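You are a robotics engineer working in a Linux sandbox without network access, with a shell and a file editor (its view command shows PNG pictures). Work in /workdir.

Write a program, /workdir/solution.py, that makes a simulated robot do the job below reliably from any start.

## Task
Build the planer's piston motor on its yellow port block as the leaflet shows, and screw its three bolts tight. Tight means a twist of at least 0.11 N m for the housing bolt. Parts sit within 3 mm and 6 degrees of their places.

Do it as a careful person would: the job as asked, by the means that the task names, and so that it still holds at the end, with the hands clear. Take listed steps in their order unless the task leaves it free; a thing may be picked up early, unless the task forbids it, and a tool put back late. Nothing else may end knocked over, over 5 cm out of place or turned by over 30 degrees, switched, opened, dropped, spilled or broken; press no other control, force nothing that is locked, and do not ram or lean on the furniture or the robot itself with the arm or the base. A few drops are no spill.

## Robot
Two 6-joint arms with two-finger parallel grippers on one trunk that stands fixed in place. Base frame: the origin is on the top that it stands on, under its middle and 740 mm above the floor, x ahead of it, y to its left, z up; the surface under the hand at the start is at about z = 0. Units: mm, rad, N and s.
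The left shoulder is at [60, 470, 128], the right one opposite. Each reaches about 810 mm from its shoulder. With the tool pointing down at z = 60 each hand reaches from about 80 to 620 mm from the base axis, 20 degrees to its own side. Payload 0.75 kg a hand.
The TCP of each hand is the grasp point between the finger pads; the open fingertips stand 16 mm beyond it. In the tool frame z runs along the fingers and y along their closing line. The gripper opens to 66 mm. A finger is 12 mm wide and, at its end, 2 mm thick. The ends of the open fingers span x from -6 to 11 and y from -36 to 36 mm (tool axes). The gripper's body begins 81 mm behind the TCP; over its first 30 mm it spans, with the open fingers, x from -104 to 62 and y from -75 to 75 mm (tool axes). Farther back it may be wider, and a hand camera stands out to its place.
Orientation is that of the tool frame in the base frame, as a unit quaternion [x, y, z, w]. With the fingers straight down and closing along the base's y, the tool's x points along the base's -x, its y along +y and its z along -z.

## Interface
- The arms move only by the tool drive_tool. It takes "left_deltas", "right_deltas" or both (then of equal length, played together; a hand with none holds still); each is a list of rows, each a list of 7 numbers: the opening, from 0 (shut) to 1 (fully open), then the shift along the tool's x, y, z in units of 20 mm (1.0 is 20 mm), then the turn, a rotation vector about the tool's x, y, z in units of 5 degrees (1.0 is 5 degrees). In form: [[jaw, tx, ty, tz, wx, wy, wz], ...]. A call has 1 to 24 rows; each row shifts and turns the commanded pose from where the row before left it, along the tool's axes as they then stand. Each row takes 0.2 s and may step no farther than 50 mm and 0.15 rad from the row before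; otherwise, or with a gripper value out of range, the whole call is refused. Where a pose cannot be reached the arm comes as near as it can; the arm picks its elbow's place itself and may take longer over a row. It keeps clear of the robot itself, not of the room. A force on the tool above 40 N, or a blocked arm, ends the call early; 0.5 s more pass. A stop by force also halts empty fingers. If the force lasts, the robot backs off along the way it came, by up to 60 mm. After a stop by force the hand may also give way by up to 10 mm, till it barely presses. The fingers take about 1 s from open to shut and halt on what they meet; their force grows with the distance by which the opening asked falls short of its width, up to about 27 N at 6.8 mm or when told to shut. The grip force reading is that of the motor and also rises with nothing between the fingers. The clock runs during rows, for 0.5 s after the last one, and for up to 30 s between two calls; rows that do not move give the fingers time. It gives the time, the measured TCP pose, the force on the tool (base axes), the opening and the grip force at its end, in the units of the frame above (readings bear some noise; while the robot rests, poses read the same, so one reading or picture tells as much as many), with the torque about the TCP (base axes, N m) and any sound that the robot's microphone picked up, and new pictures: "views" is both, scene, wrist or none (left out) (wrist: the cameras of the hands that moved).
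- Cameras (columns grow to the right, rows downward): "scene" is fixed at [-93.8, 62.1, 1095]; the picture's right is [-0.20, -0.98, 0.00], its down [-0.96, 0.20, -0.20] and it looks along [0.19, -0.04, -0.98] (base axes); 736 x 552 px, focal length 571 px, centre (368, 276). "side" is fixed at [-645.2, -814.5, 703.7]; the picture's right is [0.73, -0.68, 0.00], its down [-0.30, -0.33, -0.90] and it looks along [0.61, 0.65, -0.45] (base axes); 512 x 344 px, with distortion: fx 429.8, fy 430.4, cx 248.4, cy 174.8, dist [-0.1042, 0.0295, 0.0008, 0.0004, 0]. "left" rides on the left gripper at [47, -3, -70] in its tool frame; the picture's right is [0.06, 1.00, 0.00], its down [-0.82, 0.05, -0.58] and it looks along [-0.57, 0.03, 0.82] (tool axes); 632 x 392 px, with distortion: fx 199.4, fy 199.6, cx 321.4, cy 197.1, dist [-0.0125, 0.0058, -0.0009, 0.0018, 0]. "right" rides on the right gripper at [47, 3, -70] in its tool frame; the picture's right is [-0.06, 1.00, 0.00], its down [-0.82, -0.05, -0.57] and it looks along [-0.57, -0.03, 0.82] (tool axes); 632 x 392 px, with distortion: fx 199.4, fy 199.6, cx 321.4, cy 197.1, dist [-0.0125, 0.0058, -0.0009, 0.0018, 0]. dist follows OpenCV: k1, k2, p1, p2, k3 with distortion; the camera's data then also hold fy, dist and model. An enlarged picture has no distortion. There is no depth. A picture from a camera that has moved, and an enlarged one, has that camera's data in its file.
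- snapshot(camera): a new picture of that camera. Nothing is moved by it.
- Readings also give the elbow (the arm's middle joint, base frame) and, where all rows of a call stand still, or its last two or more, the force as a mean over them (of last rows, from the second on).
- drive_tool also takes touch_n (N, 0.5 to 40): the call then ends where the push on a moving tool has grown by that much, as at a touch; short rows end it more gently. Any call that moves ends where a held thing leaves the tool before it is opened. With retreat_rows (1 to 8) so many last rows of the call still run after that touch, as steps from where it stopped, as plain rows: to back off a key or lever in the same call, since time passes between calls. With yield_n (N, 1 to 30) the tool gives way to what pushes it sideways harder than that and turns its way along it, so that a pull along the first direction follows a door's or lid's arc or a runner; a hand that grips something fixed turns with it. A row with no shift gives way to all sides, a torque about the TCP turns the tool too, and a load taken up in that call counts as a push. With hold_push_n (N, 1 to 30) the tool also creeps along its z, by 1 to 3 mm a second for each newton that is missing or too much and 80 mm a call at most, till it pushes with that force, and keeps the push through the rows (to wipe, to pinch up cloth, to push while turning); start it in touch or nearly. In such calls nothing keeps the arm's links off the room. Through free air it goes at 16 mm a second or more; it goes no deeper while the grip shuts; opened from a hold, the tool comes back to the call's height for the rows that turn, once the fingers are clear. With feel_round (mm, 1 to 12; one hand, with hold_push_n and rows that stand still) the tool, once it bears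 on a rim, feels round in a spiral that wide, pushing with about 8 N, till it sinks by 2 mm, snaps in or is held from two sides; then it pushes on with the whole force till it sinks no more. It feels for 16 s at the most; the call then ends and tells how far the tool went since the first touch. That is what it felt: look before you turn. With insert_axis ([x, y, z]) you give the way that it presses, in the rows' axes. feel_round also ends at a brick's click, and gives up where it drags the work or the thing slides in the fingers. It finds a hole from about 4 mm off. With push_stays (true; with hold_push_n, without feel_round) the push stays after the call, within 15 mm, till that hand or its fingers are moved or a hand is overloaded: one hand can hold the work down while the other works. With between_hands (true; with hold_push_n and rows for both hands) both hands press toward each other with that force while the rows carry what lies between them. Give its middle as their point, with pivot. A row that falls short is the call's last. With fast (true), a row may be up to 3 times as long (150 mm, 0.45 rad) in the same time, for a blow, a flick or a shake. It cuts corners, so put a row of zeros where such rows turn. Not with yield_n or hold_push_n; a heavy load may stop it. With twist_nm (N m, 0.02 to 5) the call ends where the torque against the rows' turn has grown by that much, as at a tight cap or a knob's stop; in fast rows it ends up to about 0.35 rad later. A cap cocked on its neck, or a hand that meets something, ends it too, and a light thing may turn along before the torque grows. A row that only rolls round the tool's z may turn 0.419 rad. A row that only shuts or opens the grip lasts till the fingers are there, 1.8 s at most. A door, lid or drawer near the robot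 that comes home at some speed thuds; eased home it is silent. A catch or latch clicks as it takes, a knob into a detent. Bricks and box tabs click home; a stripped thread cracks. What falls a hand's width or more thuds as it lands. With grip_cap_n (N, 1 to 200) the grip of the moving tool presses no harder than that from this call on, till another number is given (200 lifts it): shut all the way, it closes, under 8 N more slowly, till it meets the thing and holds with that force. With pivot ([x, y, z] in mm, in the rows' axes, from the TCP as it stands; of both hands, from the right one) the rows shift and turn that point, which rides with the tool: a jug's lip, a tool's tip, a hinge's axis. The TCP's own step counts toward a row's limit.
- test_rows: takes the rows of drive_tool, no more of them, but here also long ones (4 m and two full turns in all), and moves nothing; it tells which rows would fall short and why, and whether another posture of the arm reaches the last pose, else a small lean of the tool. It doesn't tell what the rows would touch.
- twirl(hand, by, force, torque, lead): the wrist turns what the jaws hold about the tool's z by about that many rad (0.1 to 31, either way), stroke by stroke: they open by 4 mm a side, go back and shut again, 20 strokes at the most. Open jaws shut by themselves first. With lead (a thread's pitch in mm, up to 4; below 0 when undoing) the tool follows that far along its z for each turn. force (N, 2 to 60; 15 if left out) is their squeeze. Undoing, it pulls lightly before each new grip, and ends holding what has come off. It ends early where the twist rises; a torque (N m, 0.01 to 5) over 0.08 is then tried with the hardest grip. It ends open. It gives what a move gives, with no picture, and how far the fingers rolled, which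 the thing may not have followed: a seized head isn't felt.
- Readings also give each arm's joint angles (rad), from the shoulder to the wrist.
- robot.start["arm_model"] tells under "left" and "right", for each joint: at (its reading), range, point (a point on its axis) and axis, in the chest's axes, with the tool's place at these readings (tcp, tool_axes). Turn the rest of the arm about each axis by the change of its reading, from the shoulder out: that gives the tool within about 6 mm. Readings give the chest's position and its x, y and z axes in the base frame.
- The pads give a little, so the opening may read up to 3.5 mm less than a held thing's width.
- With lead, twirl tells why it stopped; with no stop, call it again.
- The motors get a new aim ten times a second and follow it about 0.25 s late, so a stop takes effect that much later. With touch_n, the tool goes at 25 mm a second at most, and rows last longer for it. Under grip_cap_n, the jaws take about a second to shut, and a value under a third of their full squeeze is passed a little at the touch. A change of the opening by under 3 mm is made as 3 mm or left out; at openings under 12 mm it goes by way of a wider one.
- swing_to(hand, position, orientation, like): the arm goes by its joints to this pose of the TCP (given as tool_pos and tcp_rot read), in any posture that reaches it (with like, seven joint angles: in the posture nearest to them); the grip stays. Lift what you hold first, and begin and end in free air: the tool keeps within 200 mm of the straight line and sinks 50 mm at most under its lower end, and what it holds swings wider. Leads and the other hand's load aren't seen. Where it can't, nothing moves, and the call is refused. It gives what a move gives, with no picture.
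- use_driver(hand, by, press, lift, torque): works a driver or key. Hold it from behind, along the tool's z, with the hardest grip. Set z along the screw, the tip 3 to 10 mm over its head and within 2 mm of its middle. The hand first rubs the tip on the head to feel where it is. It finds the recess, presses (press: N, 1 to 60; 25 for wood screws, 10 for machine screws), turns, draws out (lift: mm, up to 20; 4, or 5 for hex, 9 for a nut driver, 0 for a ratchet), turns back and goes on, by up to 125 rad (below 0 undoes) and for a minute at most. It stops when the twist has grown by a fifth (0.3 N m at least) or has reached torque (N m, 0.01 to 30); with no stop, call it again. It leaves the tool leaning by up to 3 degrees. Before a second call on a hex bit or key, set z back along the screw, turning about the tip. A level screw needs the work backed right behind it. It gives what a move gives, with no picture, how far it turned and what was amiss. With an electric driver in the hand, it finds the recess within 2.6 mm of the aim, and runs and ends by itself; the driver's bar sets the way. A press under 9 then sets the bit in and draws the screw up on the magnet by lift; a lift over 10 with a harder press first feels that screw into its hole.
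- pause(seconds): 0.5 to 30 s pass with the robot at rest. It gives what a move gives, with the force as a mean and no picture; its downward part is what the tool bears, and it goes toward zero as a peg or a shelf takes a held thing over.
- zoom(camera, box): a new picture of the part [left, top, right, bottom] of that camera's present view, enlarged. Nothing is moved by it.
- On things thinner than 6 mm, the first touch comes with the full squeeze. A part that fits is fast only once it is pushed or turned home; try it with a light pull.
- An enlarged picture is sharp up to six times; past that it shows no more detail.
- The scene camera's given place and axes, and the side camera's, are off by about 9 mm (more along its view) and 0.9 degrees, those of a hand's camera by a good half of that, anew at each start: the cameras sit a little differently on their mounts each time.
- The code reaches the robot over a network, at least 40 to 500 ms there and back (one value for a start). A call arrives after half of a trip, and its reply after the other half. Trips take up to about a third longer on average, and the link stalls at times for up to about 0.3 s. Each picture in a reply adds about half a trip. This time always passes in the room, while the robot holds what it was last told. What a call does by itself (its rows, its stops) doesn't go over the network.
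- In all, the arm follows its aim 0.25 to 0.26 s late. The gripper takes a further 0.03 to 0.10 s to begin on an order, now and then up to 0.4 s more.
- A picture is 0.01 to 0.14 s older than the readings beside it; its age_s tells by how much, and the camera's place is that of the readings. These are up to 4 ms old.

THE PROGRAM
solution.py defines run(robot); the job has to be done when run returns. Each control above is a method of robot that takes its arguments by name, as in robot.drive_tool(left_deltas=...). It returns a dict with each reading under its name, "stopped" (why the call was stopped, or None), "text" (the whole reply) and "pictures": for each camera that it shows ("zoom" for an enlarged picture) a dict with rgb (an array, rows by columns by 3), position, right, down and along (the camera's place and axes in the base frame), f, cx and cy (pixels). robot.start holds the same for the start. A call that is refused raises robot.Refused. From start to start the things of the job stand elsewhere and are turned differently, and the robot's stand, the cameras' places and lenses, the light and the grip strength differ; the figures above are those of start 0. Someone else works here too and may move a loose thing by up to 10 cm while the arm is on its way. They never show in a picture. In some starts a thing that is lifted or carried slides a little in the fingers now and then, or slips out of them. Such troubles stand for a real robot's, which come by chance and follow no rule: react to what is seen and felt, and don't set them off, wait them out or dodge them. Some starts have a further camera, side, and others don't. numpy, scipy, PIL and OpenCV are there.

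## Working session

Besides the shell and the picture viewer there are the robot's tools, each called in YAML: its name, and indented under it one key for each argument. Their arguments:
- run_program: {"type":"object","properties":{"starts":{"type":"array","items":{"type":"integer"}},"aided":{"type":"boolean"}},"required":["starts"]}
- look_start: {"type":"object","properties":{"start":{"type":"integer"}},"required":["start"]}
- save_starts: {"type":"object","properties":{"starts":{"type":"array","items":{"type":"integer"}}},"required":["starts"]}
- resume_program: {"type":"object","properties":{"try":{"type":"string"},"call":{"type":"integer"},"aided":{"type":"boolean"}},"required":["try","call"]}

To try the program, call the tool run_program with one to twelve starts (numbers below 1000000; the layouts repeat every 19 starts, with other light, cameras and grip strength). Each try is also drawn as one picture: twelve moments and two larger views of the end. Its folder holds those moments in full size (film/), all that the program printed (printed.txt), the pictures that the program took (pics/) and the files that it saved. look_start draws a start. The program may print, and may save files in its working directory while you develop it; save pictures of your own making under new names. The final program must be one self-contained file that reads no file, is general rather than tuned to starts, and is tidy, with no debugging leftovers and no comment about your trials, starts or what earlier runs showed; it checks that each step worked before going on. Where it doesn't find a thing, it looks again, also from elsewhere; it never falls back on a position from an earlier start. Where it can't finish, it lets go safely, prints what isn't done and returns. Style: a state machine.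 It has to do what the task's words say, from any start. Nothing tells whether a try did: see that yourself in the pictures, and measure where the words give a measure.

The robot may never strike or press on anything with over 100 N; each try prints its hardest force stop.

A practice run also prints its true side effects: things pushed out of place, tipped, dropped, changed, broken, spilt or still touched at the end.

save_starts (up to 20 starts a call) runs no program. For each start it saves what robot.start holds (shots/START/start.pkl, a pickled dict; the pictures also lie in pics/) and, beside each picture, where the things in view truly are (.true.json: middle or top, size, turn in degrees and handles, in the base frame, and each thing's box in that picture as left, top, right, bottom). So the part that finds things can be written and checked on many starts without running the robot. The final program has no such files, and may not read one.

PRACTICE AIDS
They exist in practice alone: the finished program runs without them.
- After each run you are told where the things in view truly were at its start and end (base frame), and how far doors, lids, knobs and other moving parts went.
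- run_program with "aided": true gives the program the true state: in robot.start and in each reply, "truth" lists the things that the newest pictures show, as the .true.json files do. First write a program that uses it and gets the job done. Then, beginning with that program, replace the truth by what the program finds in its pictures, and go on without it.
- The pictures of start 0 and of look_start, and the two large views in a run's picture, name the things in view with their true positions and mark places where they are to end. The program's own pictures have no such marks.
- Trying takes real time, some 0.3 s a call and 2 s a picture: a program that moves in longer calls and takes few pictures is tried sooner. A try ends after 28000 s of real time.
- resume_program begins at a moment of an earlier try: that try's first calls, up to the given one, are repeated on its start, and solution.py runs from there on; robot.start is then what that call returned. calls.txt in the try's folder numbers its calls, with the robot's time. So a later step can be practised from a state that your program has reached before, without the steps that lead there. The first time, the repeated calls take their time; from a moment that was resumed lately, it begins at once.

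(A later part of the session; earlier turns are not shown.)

View /workdir/pics/ends.png

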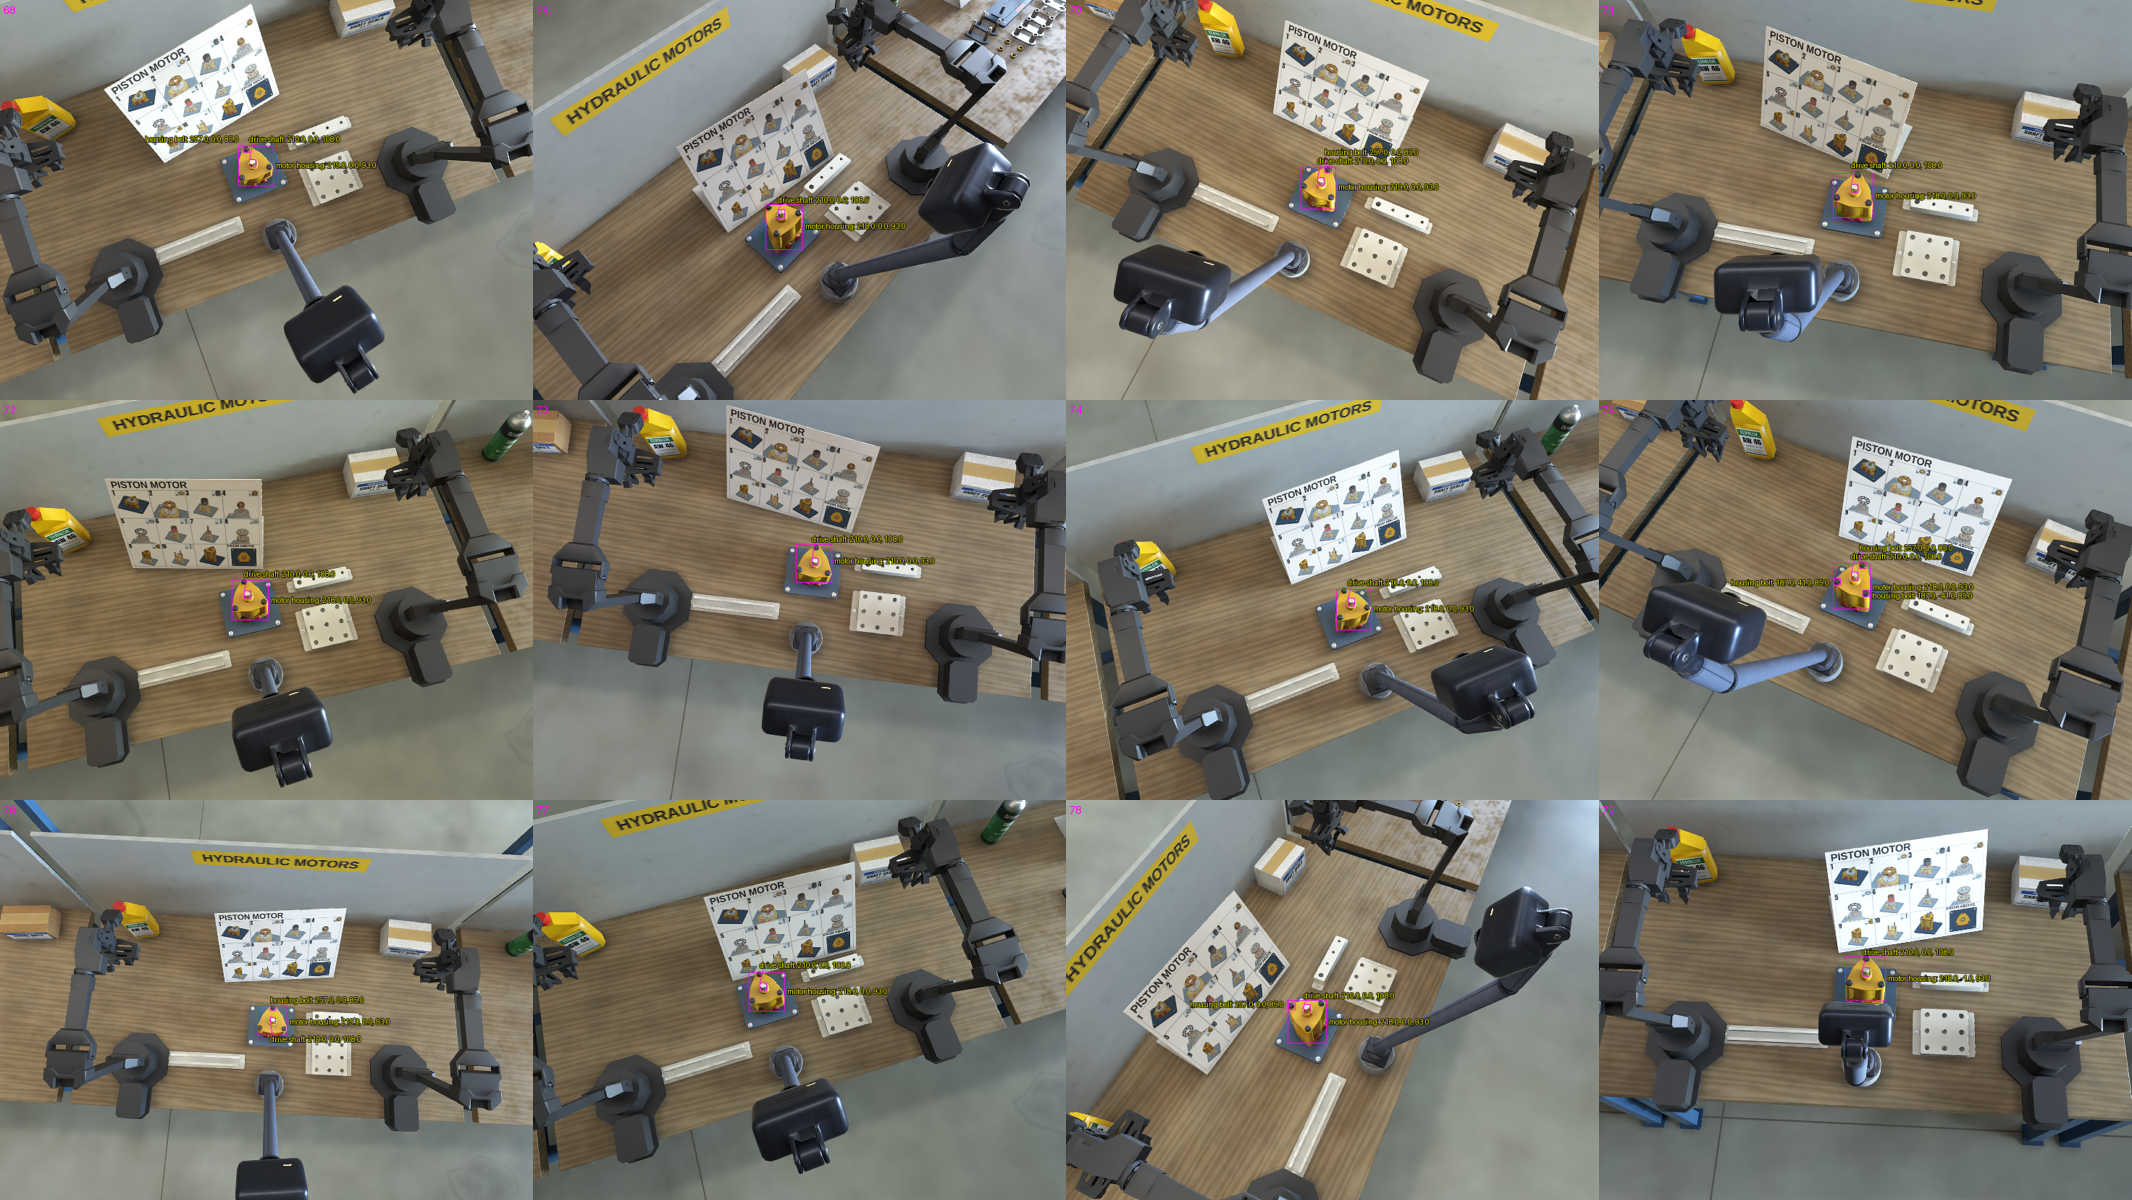

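```bash
cd /workdir; ls; cmp solution.py dev/solution_057.py && echo same; wc -l solution.py; ls runs | tail -15
```

```text
__pycache__
build.sh
dev
pics
runs
shots
solution.py
src
start0
same
2132 solution.py
056_start2
056_start3
056_start5
057_start68
057_start69
057_start70
057_start71
057_start72
057_start73
057_start74
057_start75
057_start76
057_start77
057_start78
057_start79
```

```bash
cd /workdir; cat runs/057_start69/printed.txt | head -80; cat src/30_estimate.py
```

```text
Trouble: stopped in row 8 (left hand): the held thing left the tool; the commanded pose is now the measured one
Trouble: the arm fell short
Trouble: the arm fell short
Trouble: the arm fell short
Trouble: the arm fell short
Trouble: the arm fell short
Trouble: the arm fell short
Trouble: the ball guide cannot be taken as it lies
Trouble: stopped in row 6 (left hand): the held thing left the tool; the commanded pose is now the measured one
The motor is built and its bolts are tight.


# ------------------------------------------------------------------------------------- estimate

class Thing:
    """A part or a fixture. It rests at `place`, maybe in a `rack`, or is carried by the arm `holder`."""

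    def __init__(self, shape, rack=None):
        self.shape, self.rack, self.place, self.holder = shape, rack, None, None

    @property
    def pose(self):
        return self.holder.tool() @ self.holder.grip if self.holder else self.place

    def nudge(self, twist):
        self.place = moved(self.place, twist)

    def source(self):
        """The member whose unknowns set the thing's pose, and how the pose changes with them."""
        if self.holder:
            return self.holder, self.holder.riding(self.holder.grip)[1]
        return self, np.eye(6)

    @property
    def middle(self):
        return apply(self.pose, self.shape.middle)

    def corners(self, margin=0.0):
        return self.shape.box(self.pose, margin)

    def clearances(self, points):
        """For each of its solids, how far the points lie beside it, and the height of its top."""
        T, shape = self.pose, self.shape
        if is_fallen(T):
            axis = apply(T, np.linspace(0 * UP, shape.height * UP, 20))
            gaps = np.linalg.norm(points[:, None, :2] - axis[:, :2], axis=2).min(axis=1)
            return [(gaps - shape.radius, axis[:, 2].max() + shape.radius)]
        return [(solid.gaps(apply(inv(T), points)), T[2, 3] + solid.top) for solid in shape.solids]


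class SceneCamera:
    name = "scene"

    def __init__(self, robot, estimate):
        self.lens = View(robot.start["pictures"]["scene"])
        self.pose = self.lens.given
        estimate.reset(self, spread(self.pose, [7, 7, 14, 0.012, 0.012, 0.012]))

    def nudge(self, twist):
        self.pose = moved(self.pose, twist)

    def as_camera(self):
        """The camera's pose, and how that changes with its six unknowns."""
        return self.pose, np.eye(6)


class Estimate:
    """A Kalman filter over six unknowns of each member: a pose, or an arm's joint offsets."""

    def __init__(self):
        self.members, self.P = [], np.zeros((0, 0))

    def span(self, member):
        if member not in self.members:
            self.members.append(member)
            self.P = np.pad(self.P, (0, 6))
        first = 6 * self.members.index(member)
        return slice(first, first + 6)

    def loosen(self, member, covariance):
        span = self.span(member)
        self.P[span, span] += covariance

    def reset(self, member, covariance):
        span = self.span(member)
        self.P[span], self.P[:, span] = 0, 0
        self.P[span, span] = covariance

    def sighting(self, eye, thing):
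        """The pose in which a camera should see a thing, its covariance and its derivative."""
        camera, camera_jacobian = eye.as_camera()
        axes = np.kron(np.eye(2), camera[:3, :3].T)
        H = np.zeros((6, len(self.P)))
        member, jacobian = thing.source()
        H[:, self.span(member)] = axes @ jacobian
        H[:, self.span(eye)] = -axes @ carried(thing.pose[:3, 3] - camera[:3, 3]) @ camera_jacobian
        T = inv(camera) @ thing.pose
        distance = np.linalg.norm(T[:3, 3])
        noise = np.diag(np.r_[[0.0007 * distance] * 3, [0.15 / thing.shape.radius] * 3] ** 2)
        noise[:3, :3] += 0.003 ** 2 * np.outer(T[:3, 3], T[:3, 3])
        return T, H @ self.P @ H.T + noise, H

    def update(self, eye, thing, fit):
        """Takes a fit in. Where a part is seen far from its place, it is the part that has moved, not the camera."""
        T, doubt, H = self.sighting(eye, thing)
        stray = twist_between(T, fit.T)
        if thing.shape not in FIXTURES and stray @ np.linalg.solve(doubt, stray) > 4.5 ** 2:
            move = stray @ H[:, self.span(thing)]
            self.loosen(thing, np.outer(move, move))
            T, doubt, H = self.sighting(eye, thing)
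        stiffness = np.linalg.inv(doubt)
        gain = self.P @ H.T @ stiffness
        self.P = self.P - gain @ (doubt - np.linalg.inv(stiffness + fit.information)) @ gain.T
        self.P = (self.P + self.P.T) / 2
        for member, step in zip(self.members, (gain @ stray).reshape(-1, 6)):
            member.nudge(step)
            self.loosen(member, np.diag((0.03 * step) ** 2))
```

```bash
cd /workdir; cat src/15_parts.py; cat src/80_job.py
```

```text
AXIS = (0, 0)
LUGS = ring(47, 3)
BORES = ring(21.5, 9)
FLANGE = [(x, y, 10) for x, y in LUGS] + [(0, 0, 40)]
WASHERS = [(x, y) for x in (-63, 63) for y in (-73, 73)]
PINS = [(-24, 0), (24, 0)]
BLOCK = Shape("port block", [
    Solid([(0, 0), (0, 10)], discs=[(x, y, 8) for x in (-67, 67) for y in (-77, 77)], spacing=2),
    *[Solid([(6.85, 10, False), (6.85, 11.3)], discs=[(x, y, 0)]) for x, y in WASHERS],
    Solid([(0, 10), (0, 44)], [(LUGS, [(4.1, 20, False), (4.1, 41.8), (6.4, 44)])], FLANGE),
    Solid([(32, 44), (32, 46.8), (30.8, 48)]),
    Solid([(10, 48), (10, 57.5), (8.5, 59)], [(AXIS, [(5.4, 48, False), (5.4, 57.5), (6.85, 59)])]),
    *[Solid([(2, 48), (2, 51, False), (0.5, 53, False)], discs=[(x, y, 0)], spacing=0.7) for x, y in PINS],
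], 2 * np.pi)
VALVE = Shape("valve plate", [Solid([(29.5, 0), (29.5, 4.65, False), (29.15, 5)], [
    (AXIS, [(10.35, 0), (10.35, 3.8), (11.55, 5)]), (PINS, [(2.65, 0), (2.65, 3.8), (3.85, 5)])])], np.pi,
    [np.c_[ring(radius, 136, phase)[:35], np.full(35, 5)] for radius in (19, 23.9) for phase in (45 * DEG, 225 * DEG)])
BARREL = Shape("cylinder barrel", [
    Solid([(30, 0), (30, 39.8, False), (29.8, 40)], [(BORES, [(6.2, 5, False), (6.2, 39.2), (7, 40)])]),
    Solid([(10, 40), (10, 47.1), (9.1, 48)], [(AXIS, [(7.3, 40, False), (7.3, 47), (8.3, 48)])])], 40 * DEG)
GUIDE = Shape("ball guide", [Solid([(14.5, 0), (14.5, 7.6), (14.1, 8), (12.55, 8), (12.3, 11, False), (11.2, 14)],
                                   [(AXIS, [(11.3, 0, False), (10.35, 1), (10.35, 14)])], spacing=0.6)])
RETAINER = Shape("piston retainer", [Solid([(30, 0), (30, 3.65, False), (29.65, 4)], [
    (AXIS, [(13, 0), (13, 4)]), (BORES, [(6.57, 0), (6.57, 4)])])], 40 * DEG)
PISTON = Shape("piston", [Solid([(4.4, 0), (5.95, 1.6), (5.95, 34.6), (5.2, 35.4), (5.2, 36.3, False), (5.9, 39, False),
                                 (5.9, 45, False), (7, 45), (7, 49)], spacing=0.5)])


def rotor(heads):
    """The retainer, with the heads of pistons at these places on it."""
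    solids = [Solid([(7, 4), (7, 8)], discs=[(x, y, 0)], spacing=0.8) for x, y in heads]
    return Shape("rotor", RETAINER.solids + solids, 2 * np.pi if 0 < len(heads) < len(BORES) else RETAINER.period)


ROTOR = rotor(BORES)
SHAFT = Shape("drive shaft", [Solid([(5, 0), (5, 15, False), (5.8, 15, False), (5.8, 22, False), (7.2, 24, False),
                                     (7.2, 46.5, False), (9.5, 46.5), (9.5, 60), (8, 61.5), (8, 105.5), (6.5, 107)],
                                    spacing=0.6)], 40 * DEG)
THRUST = Shape("thrust plate", [Solid([(29.5, 0), (29.5, 4.65, False), (29.15, 5)],
                                      [(AXIS, [(9.95, 0), (9.95, 3.8), (11.15, 5)])])])
HOUSING = Shape("motor housing", [
    Solid([(36.4, 0), (36.4, 72, False)]),
    *[Solid([(10, 0), (10, 72, False)], discs=[(x, y, 0)]) for x, y in LUGS],
    Solid([(0, 72), (0, 79.8, False), (-0.2, 80)], [(LUGS, [(4.5, 72, False), (4.5, 78.8), (5.8, 80)])], FLANGE),
    Solid([(15.1, 80), (15.1, 98)], [(AXIS, [(8.8, 80, False), (8.8, 98)])])], 120 * DEG)
HEXAGON = np.c_[ring(1, 6, 30 * DEG), np.zeros(6)]
BOLT = Shape("housing bolt", [
    Solid([(2.8, 0, False), (3.9, 2.7), (3.9, 88.5, False), (8.5, 88.5), (8.5, 90.5)], spacing=0.6),
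    Solid([(0, 90.5), (0, 98.7)], discs=7.5 * HEXAGON, spacing=0.5),
    Solid([(0, 98.7, False), (0, 100)], discs=6.55 * HEXAGON, spacing=0.5),
], 60 * DEG, [np.linspace(corner + 91 * UP, corner + 98.3 * UP, 14) for corner in 7.5 * HEXAGON])

TRAY_HOLES = [(x, y) for x in (-46, 0, 46) for y in (-46, 0, 46)]
TRAY = Shape("piston tray", [
    Solid([(0, 0, False), (0, 4)], discs=[(x, y, 5) for x in (-58, 58) for y in (-78, 78)], spacing=2),
    Solid([(0, 4, False), (0, 18.3)], [(TRAY_HOLES, [(7.4, 4, False), (7.4, 18.3)])],
          [(x, y, 4) for x in (-59, 59) for y in (-59, 59)], spacing=1.5)], np.pi)
SHAFT_HOLE = (0, 69)
BOLT_HOLES = [(0, 23), (0, -23), (0, -69)]
STAND = Shape("bolt stand", [
    Solid([(0, 0, False), (0, 4)], discs=[(x, y, 5) for x in (-13, 13) for y in (-100, 100)], spacing=1.5),
    Solid([(0, 4, False), (0, 34)],
          [(SHAFT_HOLE, [(8.2, 4, False), (8.2, 34)]), (BOLT_HOLES, [(5.1, 4, False), (5.1, 34)])],
          [(x, y, 4) for x in (-14, 14) for y in (-81, 81)], spacing=1.5)], 2 * np.pi)
RAIL_TOP = 13.0
RAIL = Shape("plate rail", [Solid([(0, 0, False), (0, RAIL_TOP)], spacing=3,
                                  discs=[(x, y, 1) for x in (-125, 125) for y in (-16, 16)])], np.pi)
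FIXTURES = (BLOCK, TRAY, STAND)
DISCS = {BARREL: 40, RETAINER: 4, VALVE: 5, THRUST: 5}
RODS = (PISTON, SHAFT, BOLT)
# How a fallen rod stands out from what it lies on. First the contrast that says nothing either way, then
# stretches of the rod: from and to, offsets on it and beside it, and weights for being warmer and blacker.
TINTS = {PISTON: (0.28, [(39, 48, 4, 10, (1, 0)), (4, 33, 2.5, 9, (-0.6, 0))]),
         SHAFT: (0.0, [(3, 21, 3, 7.5, (-0.3, 0)), (63, 104, 5.5, 10.5, (-0.4, 0))]),
         BOLT: (0.45, [(2, 10, 2.5, 5.5, (0, 0.25)), (14, 86, 2.5, 6.5, (0, 0.25)), (90, 99, 6.5, 10, (0, 0.9))])}
WEIGHTS = {BARREL: 3.5, HOUSING: 3.0, SHAFT: 1.3, VALVE: 0.9, THRUST: 0.9}
# The tilts, in degrees, at which a lost part is looked for. One that has fallen over lies flat at the last.
TILTS = {PISTON: [0, 89], SHAFT: [0, 70, 90], BOLT: [0, 70, 87], VALVE: [0, 20], RETAINER: [0, 20], THRUST: [0, 20],
         GUIDE: [0, 25], BARREL: [0, 15], HOUSING: [0, 10, 87]}


# ------------------------------------------------------------------------------------------ job

PATIENCE = 10


class Job(Fitter):
    """The state machine. Each state does one piece of the work, checks it, and gives the next state."""

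    def __init__(self, robot):
        super().__init__(robot)
        self.rotor = Thing(ROTOR)
        self.pistons = [Thing(PISTON, self.tray) for _ in TRAY_HOLES]
        self.shaft, self.bolts = Thing(SHAFT, self.stand), [Thing(BOLT, self.stand) for _ in BOLT_HOLES]
        self.plates = [Thing(shape) for shape in (VALVE, RETAINER, THRUST)]
        self.loose = [Thing(shape) for shape in (HOUSING, BARREL, GUIDE)]
        self.steps = self.leaflet()
        self.untightened = self.steps[-len(self.bolts):]
        self.rail, self.clearings = Thing(RAIL), []

    def leaflet(self):
        """The steps in the leaflet's order."""
        block, shaft = self.block, self.shaft
        (valve, retainer, thrust), (housing, barrel, guide) = self.plates, self.loose
        return [
            Step(valve, [Level(block, 59)], Level(block, 48), [block], 0),
            Step(barrel, [Level(block, 59)], Level(block, 53), [block]),
            Step(guide, [Level(barrel, 48)], Level(barrel, 40), [block, barrel], 0),
            Step(retainer, [Level(guide, 14)], Level(barrel, 48), [block, barrel, guide], -7),
            *[Step(piston, [Level(retainer, 4, bore), Level(barrel, 40, bore)], Level(barrel, 7, bore),
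                   [block, retainer, barrel], 50) for piston, bore in zip(self.pistons, BORES)],
            Step(shaft, [Level(barrel, 48), Level(barrel, 17.6, tries=TURNS), Level(block, 59)], Level(barrel, 1.3),
                 [block, barrel, self.rotor]),
            Step(thrust, [Level(shaft, 107), Level(shaft, 61.5)], Level(barrel, 56), [block, barrel, shaft], -3),
            Step(housing, [Level(block, 114), Level(block, 89.5), Level(block, 48)], Level(block, 44), [block]),
            *[Step(bolt, [Level(housing, 80, lug, depth=10)], Level(block, 42, lug), [block, housing], 83, 3.5)
              for bolt, lug in zip(self.bolts, LUGS)]]

    @property
    def step(self):
        return (self.steps + self.untightened)[0]

    def like_steps(self):
        """The steps still to do, from the present one on, whose parts are alike."""
        return [step for step in self.steps if step.part.shape is self.step.part.shape]

    def floors(self, thing):
        """The heights of what a thing may rest on."""
        return [0, RAIL_TOP] if thing in self.plates else [0, TRAY.height] if thing.shape in RODS else [0]

    def run(self, state):
        while state:
            try:
                state = state()
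            except (Trouble, self.robot.Refused, np.linalg.LinAlgError) as trouble:
                print("Trouble:", trouble)
                state = self.after_trouble(state, trouble)

    def after_trouble(self, state, trouble):
        ending = [self.give_up, self.release, self.finish, self.report]
        if state in ending:
            return ending[ending.index(state) + 1]
        self.step.troubles += 1
        if self.step.troubles > PATIENCE or isinstance(trouble, Lost):
            return self.give_up
        self.estimate.loosen(self.arm, np.eye(6) * 0.01 ** 2)
        return state if state in (self.survey, self.measure) else self.recover

    def survey(self):
        """Clears the scene camera's view, and finds the fixtures and the loose parts in it."""
        for arm in self.arms:
            self.park(arm)
        whole = [self.tile(self.scene, BENCH, 25)]
        tiles = [self.tile(self.scene, area, 40) for area in split(BENCH, 300)]
        for thing in self.fixtures + self.loose[:2] + self.plates + self.loose[2:]:
            large, floor = thing.shape not in GRIPS, RAIL_TOP if thing in self.plates else 0
            self.forget(thing)
            fit, T = self.find_in_scene(whole if large else tiles, thing.shape, floor)
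            if fit.support > (0.3 if large else 0.42):
                self.expect(thing, T, 40, turn=0.1)
                self.estimate.update(self.scene, thing, fit)
        return self.measure

    def measure(self):
        """Tunes both hands' cameras on the block, places the racks, and finds what is still missing."""
        self.hunt(self.block)
        for arm in self.arms[::-1]:
            self.tune(self.call_arm(arm.chain.points[0]))
            if arm is self.arms[1]:
                self.read_racks()
        for thing in self.loose + self.plates:
            self.hunt(thing)
        places = np.array([plate.middle[:2] for plate in self.plates])
        dx, dy = np.linalg.svd(places - places.mean(axis=0))[2][0]
        self.expect(self.rail, upright(*places.mean(axis=0), 0, np.arctan2(dy, dx)), 3)
        self.clearings = [raised(self.tray.pose, TRAY.height), self.loose[1].pose]
        self.step.troubles = 0
        return self.fetch

    def hunt(self, thing):
        """Finds a thing with the hands, if the scene camera has not shown it."""
        if thing not in self.things:
            self.seek(thing, self.floors(thing))
            floor = min(self.floors(thing), key=lambda z: abs(z - thing.pose[2, 3]))
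            self.expect(thing, upright(*thing.pose[:2, 3], floor, yaw_of(thing.pose)), 10, turn=0.1)

    def tune(self, arm):
        """Finds where a hand's camera sits and how its arm is bent."""
        arm.jaw = 1.0
        for height, turn in ((200, 0), (170, 1.2), (170, -1.2), (150, 0)):
            self.hover(arm, self.block.middle, height, turn)
            if self.calibrate(arm):
                break
        else:
            raise Trouble("the fingers are not seen")
        self.spot(arm, self.block, 50)
        for turn in (0.6, -0.6):
            self.hover(arm, self.block.middle, 145, turn)
            self.spot(arm, self.block, 10)

    def read_racks(self):
        """Places the tray and the stand, and sees from the side at which end of the stand the shaft is."""
        for rack in (self.tray, self.stand):
            self.hunt(rack)
            arm = self.call_arm(rack.middle)
            for turn in (1, 0):
                self.hover(arm, rack.middle, 190, turn)
                self.spot(arm, rack, 25)
        stand = self.stand
        self.hover(arm, stand.middle, 180, wrap(yaw_of(stand.pose), np.pi) - arm.bearing(stand.middle), 100)
        self.spot(arm, stand, 25)
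        view = self.picture(arm, np.r_[stand.corners(), stand.corners() + UP * 80])

        def likeness(T):
            stand.place = T
            for part, hole in zip([self.shaft] + self.bolts + self.pistons, [SHAFT_HOLE] + BOLT_HOLES + TRAY_HOLES):
                self.expect(part, part.rack.pose @ upright(*hole, 4), 0.9, 0.5, 0.02, 0.5 * (part in self.bolts) + 0.01)
            return sum(self.match(arm, view, part).merit for part in (self.shaft, self.bolts[-1]))
        likeness(max([stand.pose, stand.pose @ upright(yaw=np.pi)], key=likeness))
        for bolt in self.bolts:
            self.observe(arm, view, bolt)

    def fetch(self):
        """Takes the next part: a bolt by its flats, a plate on the rail from beside the rail."""
        step, part = self.step, self.step.part
        headings = np.arange(0, 360, 15) * DEG
        if part.shape is BOLT:
            headings = yaw_of(part.pose) + np.arange(30, 360, 60) * DEG
        elif part in self.plates and abs(part.pose[2, 3] - RAIL_TOP) < 6:
            headings = yaw_of(self.rail.pose) + np.array([0, np.pi])
        arm = self.call_arm(part.middle)
        step.hold = self.grasp(arm, part, headings)
        step.origin, step.pickup = part.pose, arm.tool()
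        self.look(arm, [])
        if step.hold.sideways and not step.hold.makeshift:
            self.dangle(arm)
        else:
            arm.move(raised(arm.tool(), 40), pace=8, free=False)
        return self.carry

    def carry(self):
        """Goes on by the way in which the part is held."""
        hold, shape = self.step.hold, self.step.part.shape
        if hold.makeshift or (hold.sideways and shape is HOUSING):
            return self.shift
        askew = hold.sideways or abs(slant_of(self.arm.grip)) > 25 * DEG
        return self.hang if askew and shape in RODS else self.fit

    def shift(self):
        """Puts a part that had fallen over down again, so that it can be taken by its top."""
        if self.step.hold.makeshift:
            self.lay_down(self.arm, self.clearings)
        else:
            self.set_down(self.arm)
        self.step.troubles += 1
        return self.find if self.step.troubles <= PATIENCE else self.give_up

    def hang(self):
        """Brings a rod that was taken from the side in line with the fingers."""
        for lean in (10, 15, 25, 35, 45):
            if abs(slant_of(self.arm.grip)) > 15 * DEG:
                self.straighten(self.arm, lean * DEG)
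        if abs(slant_of(self.arm.grip)) > 60 * DEG:
            raise Trouble("the %s does not swing upright" % self.step.part.shape.name)
        return self.fit

    def fit(self):
        """Sets the held part in its place, or in that of a like part where the hand has more room."""
        step, options = self.step, []
        for other in self.like_steps():
            if all(cost > 50 for cost, _, _ in options):
                options.append((*self.best_turn(other), other))
        _, turn, other = min(options, key=lambda option: option[0])
        step.swap_places(other)
        self.arm.grip = self.arm.grip @ upright(yaw=turn)
        self.insert(step)
        if step.part is self.shaft:
            self.square_up(step, self.rotor)
        self.let_go(self.arm, upright(*step.seat.position(), yaw_of(step.part.pose)))
        return self.check

    def check(self):
        """Makes sure that the part sits where it belongs."""
        step, part, retainer = self.step, self.step.part, self.plates[1]
        self.spot(self.arm, part, 20, step.marks, step.proof)
        if not self.is_seated(step):
            raise Trouble("the %s is not seated" % part.shape.name)
        if part is retainer:
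            part.place = aligned(part.pose, step.place(), RETAINER.period)
        if part.shape is PISTON and self.steps[1].part is self.shaft:
            self.forget(retainer, *self.pistons)
            self.expect(self.rotor, retainer.pose, 0.5, 0.5)
        return self.start_thread if part.shape is BOLT else self.advance

    def start_thread(self):
        """Screws a bolt a little way in, so that it pins the housing while the others are set."""
        self.screw(self.step, 1)
        return self.advance

    def advance(self):
        self.steps.pop(0).troubles = 0
        return self.fetch if self.steps else self.tighten

    def tighten(self):
        """Screws the next bolt down until it bears the twist with its head on the housing."""
        step = self.step
        if not self.screw(step, 12):
            raise Trouble("a bolt does not get tight")
        self.spot(self.arm, step.part, 10, step.marks)
        if self.height(step, step.gates[0]) > -86.5:
            raise Trouble("a bolt sticks before its head is down")
        self.untightened.pop(0)
        return self.tighten if self.untightened else self.finish

    def recover(self):
        """Draws the hand back, and goes on from what it still holds."""
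        step, arm, part = self.step, self.arm, self.step.part
        if arm.holds():
            arm.move(raised(arm.tool(), max(10, self.depth(step) + 20)), pace=8, free=False)
            return self.carry
        if arm.load:
            shift = (part.middle - apply(step.origin, part.shape.middle)) * [1, 1, 0]
            arm.load = None
            self.expect(part, pose(shift) @ step.origin, 3)
        if arm.jaw == 0:
            arm.set_jaw(max(arm.width, GRIPS[part.shape][1]) + 10)
        arm.move(raised(arm.tool(), self.headroom(arm, arm.tool()) - arm.tool()[2, 3] + 5), pace=12, free=False)
        if self.steps:
            return self.find
        self.expect(part, part.pose, 1, 2, 0.01, 0.5)
        return self.tighten

    def find(self):
        """Looks for the part again. A fallen one gets the handiest place, and waits for the like ones to go first."""
        step, part = self.step, self.step.part
        guesses = [part.pose]
        if step.origin is not None and distance_across(step.origin[:3, 3], part.pose[:3, 3]) > 5:
            guesses.append(step.origin)
        if distance_across(part.middle, step.seat.position()) < 60 and self.caught(step):
            return self.check if self.is_seated(step) else self.fetch
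        self.seek(part, self.floors(part), guesses)
        if is_fallen(part.pose):
            alike, shoulder = self.like_steps(), self.arm.chain.points[0]
            step.swap_places(min(alike, key=lambda other: distance_across(other.seat.position(), shoulder)))
            self.steps.insert(len(alike) - 1, self.steps.pop(0))
        return self.fetch

    def give_up(self):
        """Carries a held part back to where it came from, unless it is stuck in the motor."""
        if self.arm.holds() and self.depth(self.step) < 0:
            self.travel(self.arm, raised(self.step.pickup, 45))
        return self.release

    def release(self):
        if self.arm.holds():
            self.set_down(self.arm)
        return self.finish

    def finish(self):
        self.park(self.arm)
        return self.report

    def report(self):
        if self.steps:
            print("Not fitted:", ", ".join(step.part.shape.name for step in self.steps))
        if self.untightened:
            print("Bolts not tight:", len(self.untightened))
        else:
            print("The motor is built and its bolts are tight.")


def run(robot):
    cv2.setNumThreads(1)
    job = Job(robot)
    job.run(job.survey)
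```

```bash
cd /workdir; ls runs/057_start69 runs/057_start69/film; ls runs/057_start69/pics | wc -l; head -c 6000 runs/057_start69/calls.txt; cat dev/raw.py
```

```text
runs/057_start69:
calls.txt
film
film.png
pics
printed.txt
solution.py

runs/057_start69/film:
00_0s.png
01_80s.png
02_120s.png
03_213s.png
04_332s.png
05_509s.png
06_701s.png
07_967s.png
08_1191s.png
09_1465s.png
10_1715s.png
11_2056s.png
476
1 0.8 s swing_to
2 3.2 s drive_tool
3 4.0 s swing_to
4 6.7 s drive_tool
5 6.8 s zoom
6 6.9 s zoom
7 7.0 s zoom
8 7.0 s zoom
9 7.1 s zoom
10 7.2 s zoom
11 7.3 s zoom
12 38.1 s swing_to
13 40.0 s drive_tool
14 40.8 s swing_to
15 46.3 s drive_tool
16 47.9 s drive_tool
17 47.9 s zoom
18 48.3 s zoom
19 51.1 s swing_to
20 54.1 s drive_tool
21 54.2 s zoom
22 55.2 s swing_to
23 59.2 s drive_tool
24 59.3 s zoom
25 60.3 s swing_to
26 65.7 s drive_tool
27 65.8 s zoom
28 66.8 s swing_to
29 70.6 s drive_tool
30 70.7 s zoom
31 71.6 s swing_to
32 75.4 s drive_tool
33 75.5 s zoom
34 76.5 s swing_to
35 80.3 s drive_tool
36 80.4 s zoom
37 81.3 s swing_to
38 85.5 s drive_tool
39 85.5 s zoom
40 85.7 s zoom
41 88.3 s swing_to
42 92.9 s drive_tool
43 93.7 s swing_to
44 99.2 s drive_tool
45 100.5 s drive_tool
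46 100.5 s zoom
47 100.9 s zoom
48 103.5 s swing_to
49 106.4 s drive_tool
50 106.5 s zoom
51 107.5 s swing_to
52 111.5 s drive_tool
53 111.6 s zoom
54 112.0 s test_rows
55 112.8 s swing_to
56 116.8 s drive_tool
57 116.8 s zoom
58 119.7 s drive_tool
59 119.7 s zoom
60 121.4 s drive_tool
61 123.1 s drive_tool
62 123.2 s zoom
63 124.8 s drive_tool
64 126.3 s drive_tool
65 127.8 s drive_tool
66 129.3 s drive_tool
67 129.3 s zoom
68 132.0 s drive_tool
69 134.6 s drive_tool
70 136.1 s drive_tool
71 137.7 s drive_tool
72 138.4 s swing_to
73 141.4 s drive_tool
74 141.5 s zoom
75 142.4 s zoom
76 144.8 s swing_to
77 149.0 s drive_tool
78 149.2 s zoom
79 149.4 s zoom
80 152.5 s swing_to
81 157.1 s drive_tool
82 157.2 s zoom
83 157.4 s zoom
84 159.4 s swing_to
85 163.6 s drive_tool
86 163.6 s zoom
87 164.1 s zoom
88 166.1 s swing_to
89 169.7 s drive_tool
90 169.8 s zoom
91 170.0 s zoom
92 189.7 s swing_to
93 192.5 s drive_tool
94 192.5 s zoom
95 192.8 s zoom
96 198.3 s swing_to
97 202.6 s drive_tool
98 202.6 s zoom
99 203.0 s zoom
100 206.4 s test_rows
101 207.2 s swing_to
102 210.6 s drive_tool
103 210.6 s zoom
104 213.5 s drive_tool
105 213.5 s zoom
106 215.2 s drive_tool
107 217.2 s drive_tool
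108 217.3 s zoom
109 218.8 s drive_tool
110 218.8 s zoom
111 221.7 s drive_tool
112 224.6 s drive_tool
113 225.4 s drive_tool
114 226.3 s drive_tool
115 227.1 s swing_to
116 228.0 s drive_tool
117 228.8 s drive_tool
118 230.5 s drive_tool
119 231.5 s drive_tool
120 232.2 s drive_tool
121 234.0 s drive_tool
122 234.8 s swing_to
123 235.7 s drive_tool
124 236.4 s drive_tool
125 238.4 s drive_tool
126 239.2 s swing_to
127 240.1 s drive_tool
128 240.8 s drive_tool
129 242.6 s drive_tool
130 243.4 s swing_to
131 244.3 s drive_tool
132 245.0 s drive_tool
133 246.9 s drive_tool
134 247.7 s swing_to
135 253.2 s drive_tool
136 254.8 s drive_tool
137 254.8 s zoom
138 258.9 s drive_tool
139 260.5 s drive_tool
140 262.0 s drive_tool
141 263.6 s drive_tool
142 263.6 s zoom
143 266.7 s drive_tool
144 268.2 s drive_tool
145 268.3 s zoom
146 269.8 s drive_tool
147 270.7 s drive_tool
148 273.2 s drive_tool
149 273.2 s zoom
150 274.3 s test_rows
151 275.1 s swing_to
152 279.4 s drive_tool
153 279.5 s zoom
154 282.0 s drive_tool
155 282.1 s zoom
156 283.8 s drive_tool
157 285.9 s drive_tool
158 286.0 s zoom
159 287.7 s drive_tool
160 289.2 s drive_tool
161 289.2 s zoom
162 292.4 s drive_tool
163 296.9 s drive_tool
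164 297.0 s zoom
165 300.1 s drive_tool
166 301.6 s drive_tool
167 301.7 s zoom
168 304.5 s drive_tool
169 306.1 s drive_tool
170 306.1 s zoom
171 307.7 s drive_tool
172 308.6 s drive_tool
173 311.6 s drive_tool
174 311.6 s zoom
175 314.5 s drive_tool
176 315.2 s swing_to
177 318.6 s drive_tool
178 318.7 s zoom
179 319.7 s zoom
180 320.6 s swing_to
181 324.9 s drive_tool
182 324.9 s zoom
183 325.1 s zoom
184 325.9 s test_rows
185 326.7 s swing_to
186 329.9 s drive_tool
187 329.9 s zoom
188 331.6 s drive_tool
189 333.2 s drive_tool
190 334.7 s drive_tool
191 336.2 s drive_tool
192 337.8 s drive_tool
193 339.4 s drive_tool
194 340.9 s drive_tool
195 342.4 s drive_tool
196 344.0 s drive_tool
197 344.0 s zoom
198 345.9 s drive_tool
199 347.6 s drive_tool
200 349.2 s drive_tool
201 349.2 s zoom
202 350.5 s drive_tool
203 350.5 s zoom
204 353.0 s drive_tool
205 357.3 s drive_tool
206 357.4 s zoom
207 359.9 s drive_tool
208 360.0 s zoom
209 362.5 s drive_tool
210 364.0 s drive_tool
211 364.1 s zoom
212 365.1 s drive_tool
213 366.1 s drive_tool
214 368.6 s drive_tool
215 368.7 s zoom
216 369.2 s test_rows
217 369.9 s swing_to
218 374.8 s drive_tool
219 374.9 s zoom
220 378.2 s drive_tool
221 378.2 s zoom
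222 380.4 s drive_tool
223 382.2 s drive_tool
224 382.2 s zoom
225 384.3 s drive_tool
226 385.8 s drive_tool
227 387.3 s drive_tool
228 387.3 s zoom
229 390.3 s drive_tool
230 395.5 s drive_tool
231 395.6 s zoom
232 398.6 s drive_tool
233 400.1 s drive_tool
234 400.2 s zoom
235 403.0 s drive_tool
236 404.6 s drive_tool
237 404.7 s zoom
238 406.2 s drive_tool
239 407.2 s drive_tool
240 409.5 s drive_tool
241 409.6 s zoom
242 411.4 s swing_to
243 417.0 s drive_tool
244 418.3 s drive_tool
245 418.6 s test_rows
246 419.3 s swing_to
247 424.4 s drive_tool
248 424.4 s zoom
249 427.2 s drive_tool
250 427.2 s zoom
251 428.9 s drive_tool
252 430.6 s drive_tool
253 430.7 s zoom
254 432.4 s drive_tool
255 433.3 s drive_tool
256 433.4 s zoom
257 435.9 s drive_tool
258 440.9 s drive_tool
259 440.9 s zoom
260 444.2 s drive_tool
261 445.8 s drive_tool
262 447.3 s drive_tool
263 447.4 s zoom
264 450.6 s drive_tool
265 452.2 s drive_tool
266 453.7 s drive_tool
267 453.8 s zoom
268 456.9 s drive_tool
269 458.6 s drive_tool
270 460.5 s drive_tool
271 461.3 s drive_tool
272 462.2 s drive_tool
273 464.6 s drive_tool
274 464.6 s zoom
275 466.2 s test_rows
276 467.0 s swing_to
277 471.6 s drive_tool
278 471.7 s zoom
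279 474.5 s drive_tool
280 474.5 s zoom
281 476.4 s drive_tool
282 477.9 s drive_tool
283 479.7 s drive_tool
284 479.7 s zoom
285 481.4 s drive_tool
286 482.9 s drive_tool
287 483.9 s drive_tool
288 483.9 s zoom
289 486.5 s drive_tool
290 492.1 s drive_tool
291 492.1 s zoom
292 495.8 s drive_tool
293 497.4 s drive_tool
294 498.9 s drive_tool
295 500.4 from lib import *
# raw.py k cols RUN/START call call a-b ... : raw zoom pictures of a final-build try, by call number
def zoomfiles(d):
    calls=[int(l.split()[0]) for l in open(d+'/calls.txt') if l.split()[3].startswith('zoom')]
    f=sorted(glob.glob(d+'/pics/*_zoom.png'),key=lambda n:int(os.path.basename(n).split('_')[0]))
    return dict(zip(calls,f[-len(calls):]))
if __name__=='__main__':
    k=float(sys.argv[1]); cols=int(sys.argv[2]); d='/workdir/runs/%s_start%s'%tuple(sys.argv[3].split('/')); Z=zoomfiles(d); ims=[]
    for a in sys.argv[4:]:
        lo,hi=(a.split('-')*2)[:2]
        for c in Z:
            if int(lo)<=c<=int(hi): ims.append((str(c),cv2.resize(np.array(Image.open(Z[c]).convert('RGB')),(int(632*k),int(392*k)),interpolation=cv2.INTER_AREA)))
    sheet(ims,'/workdir/pics/c1.png',cols,int(632*k),int(392*k))
```

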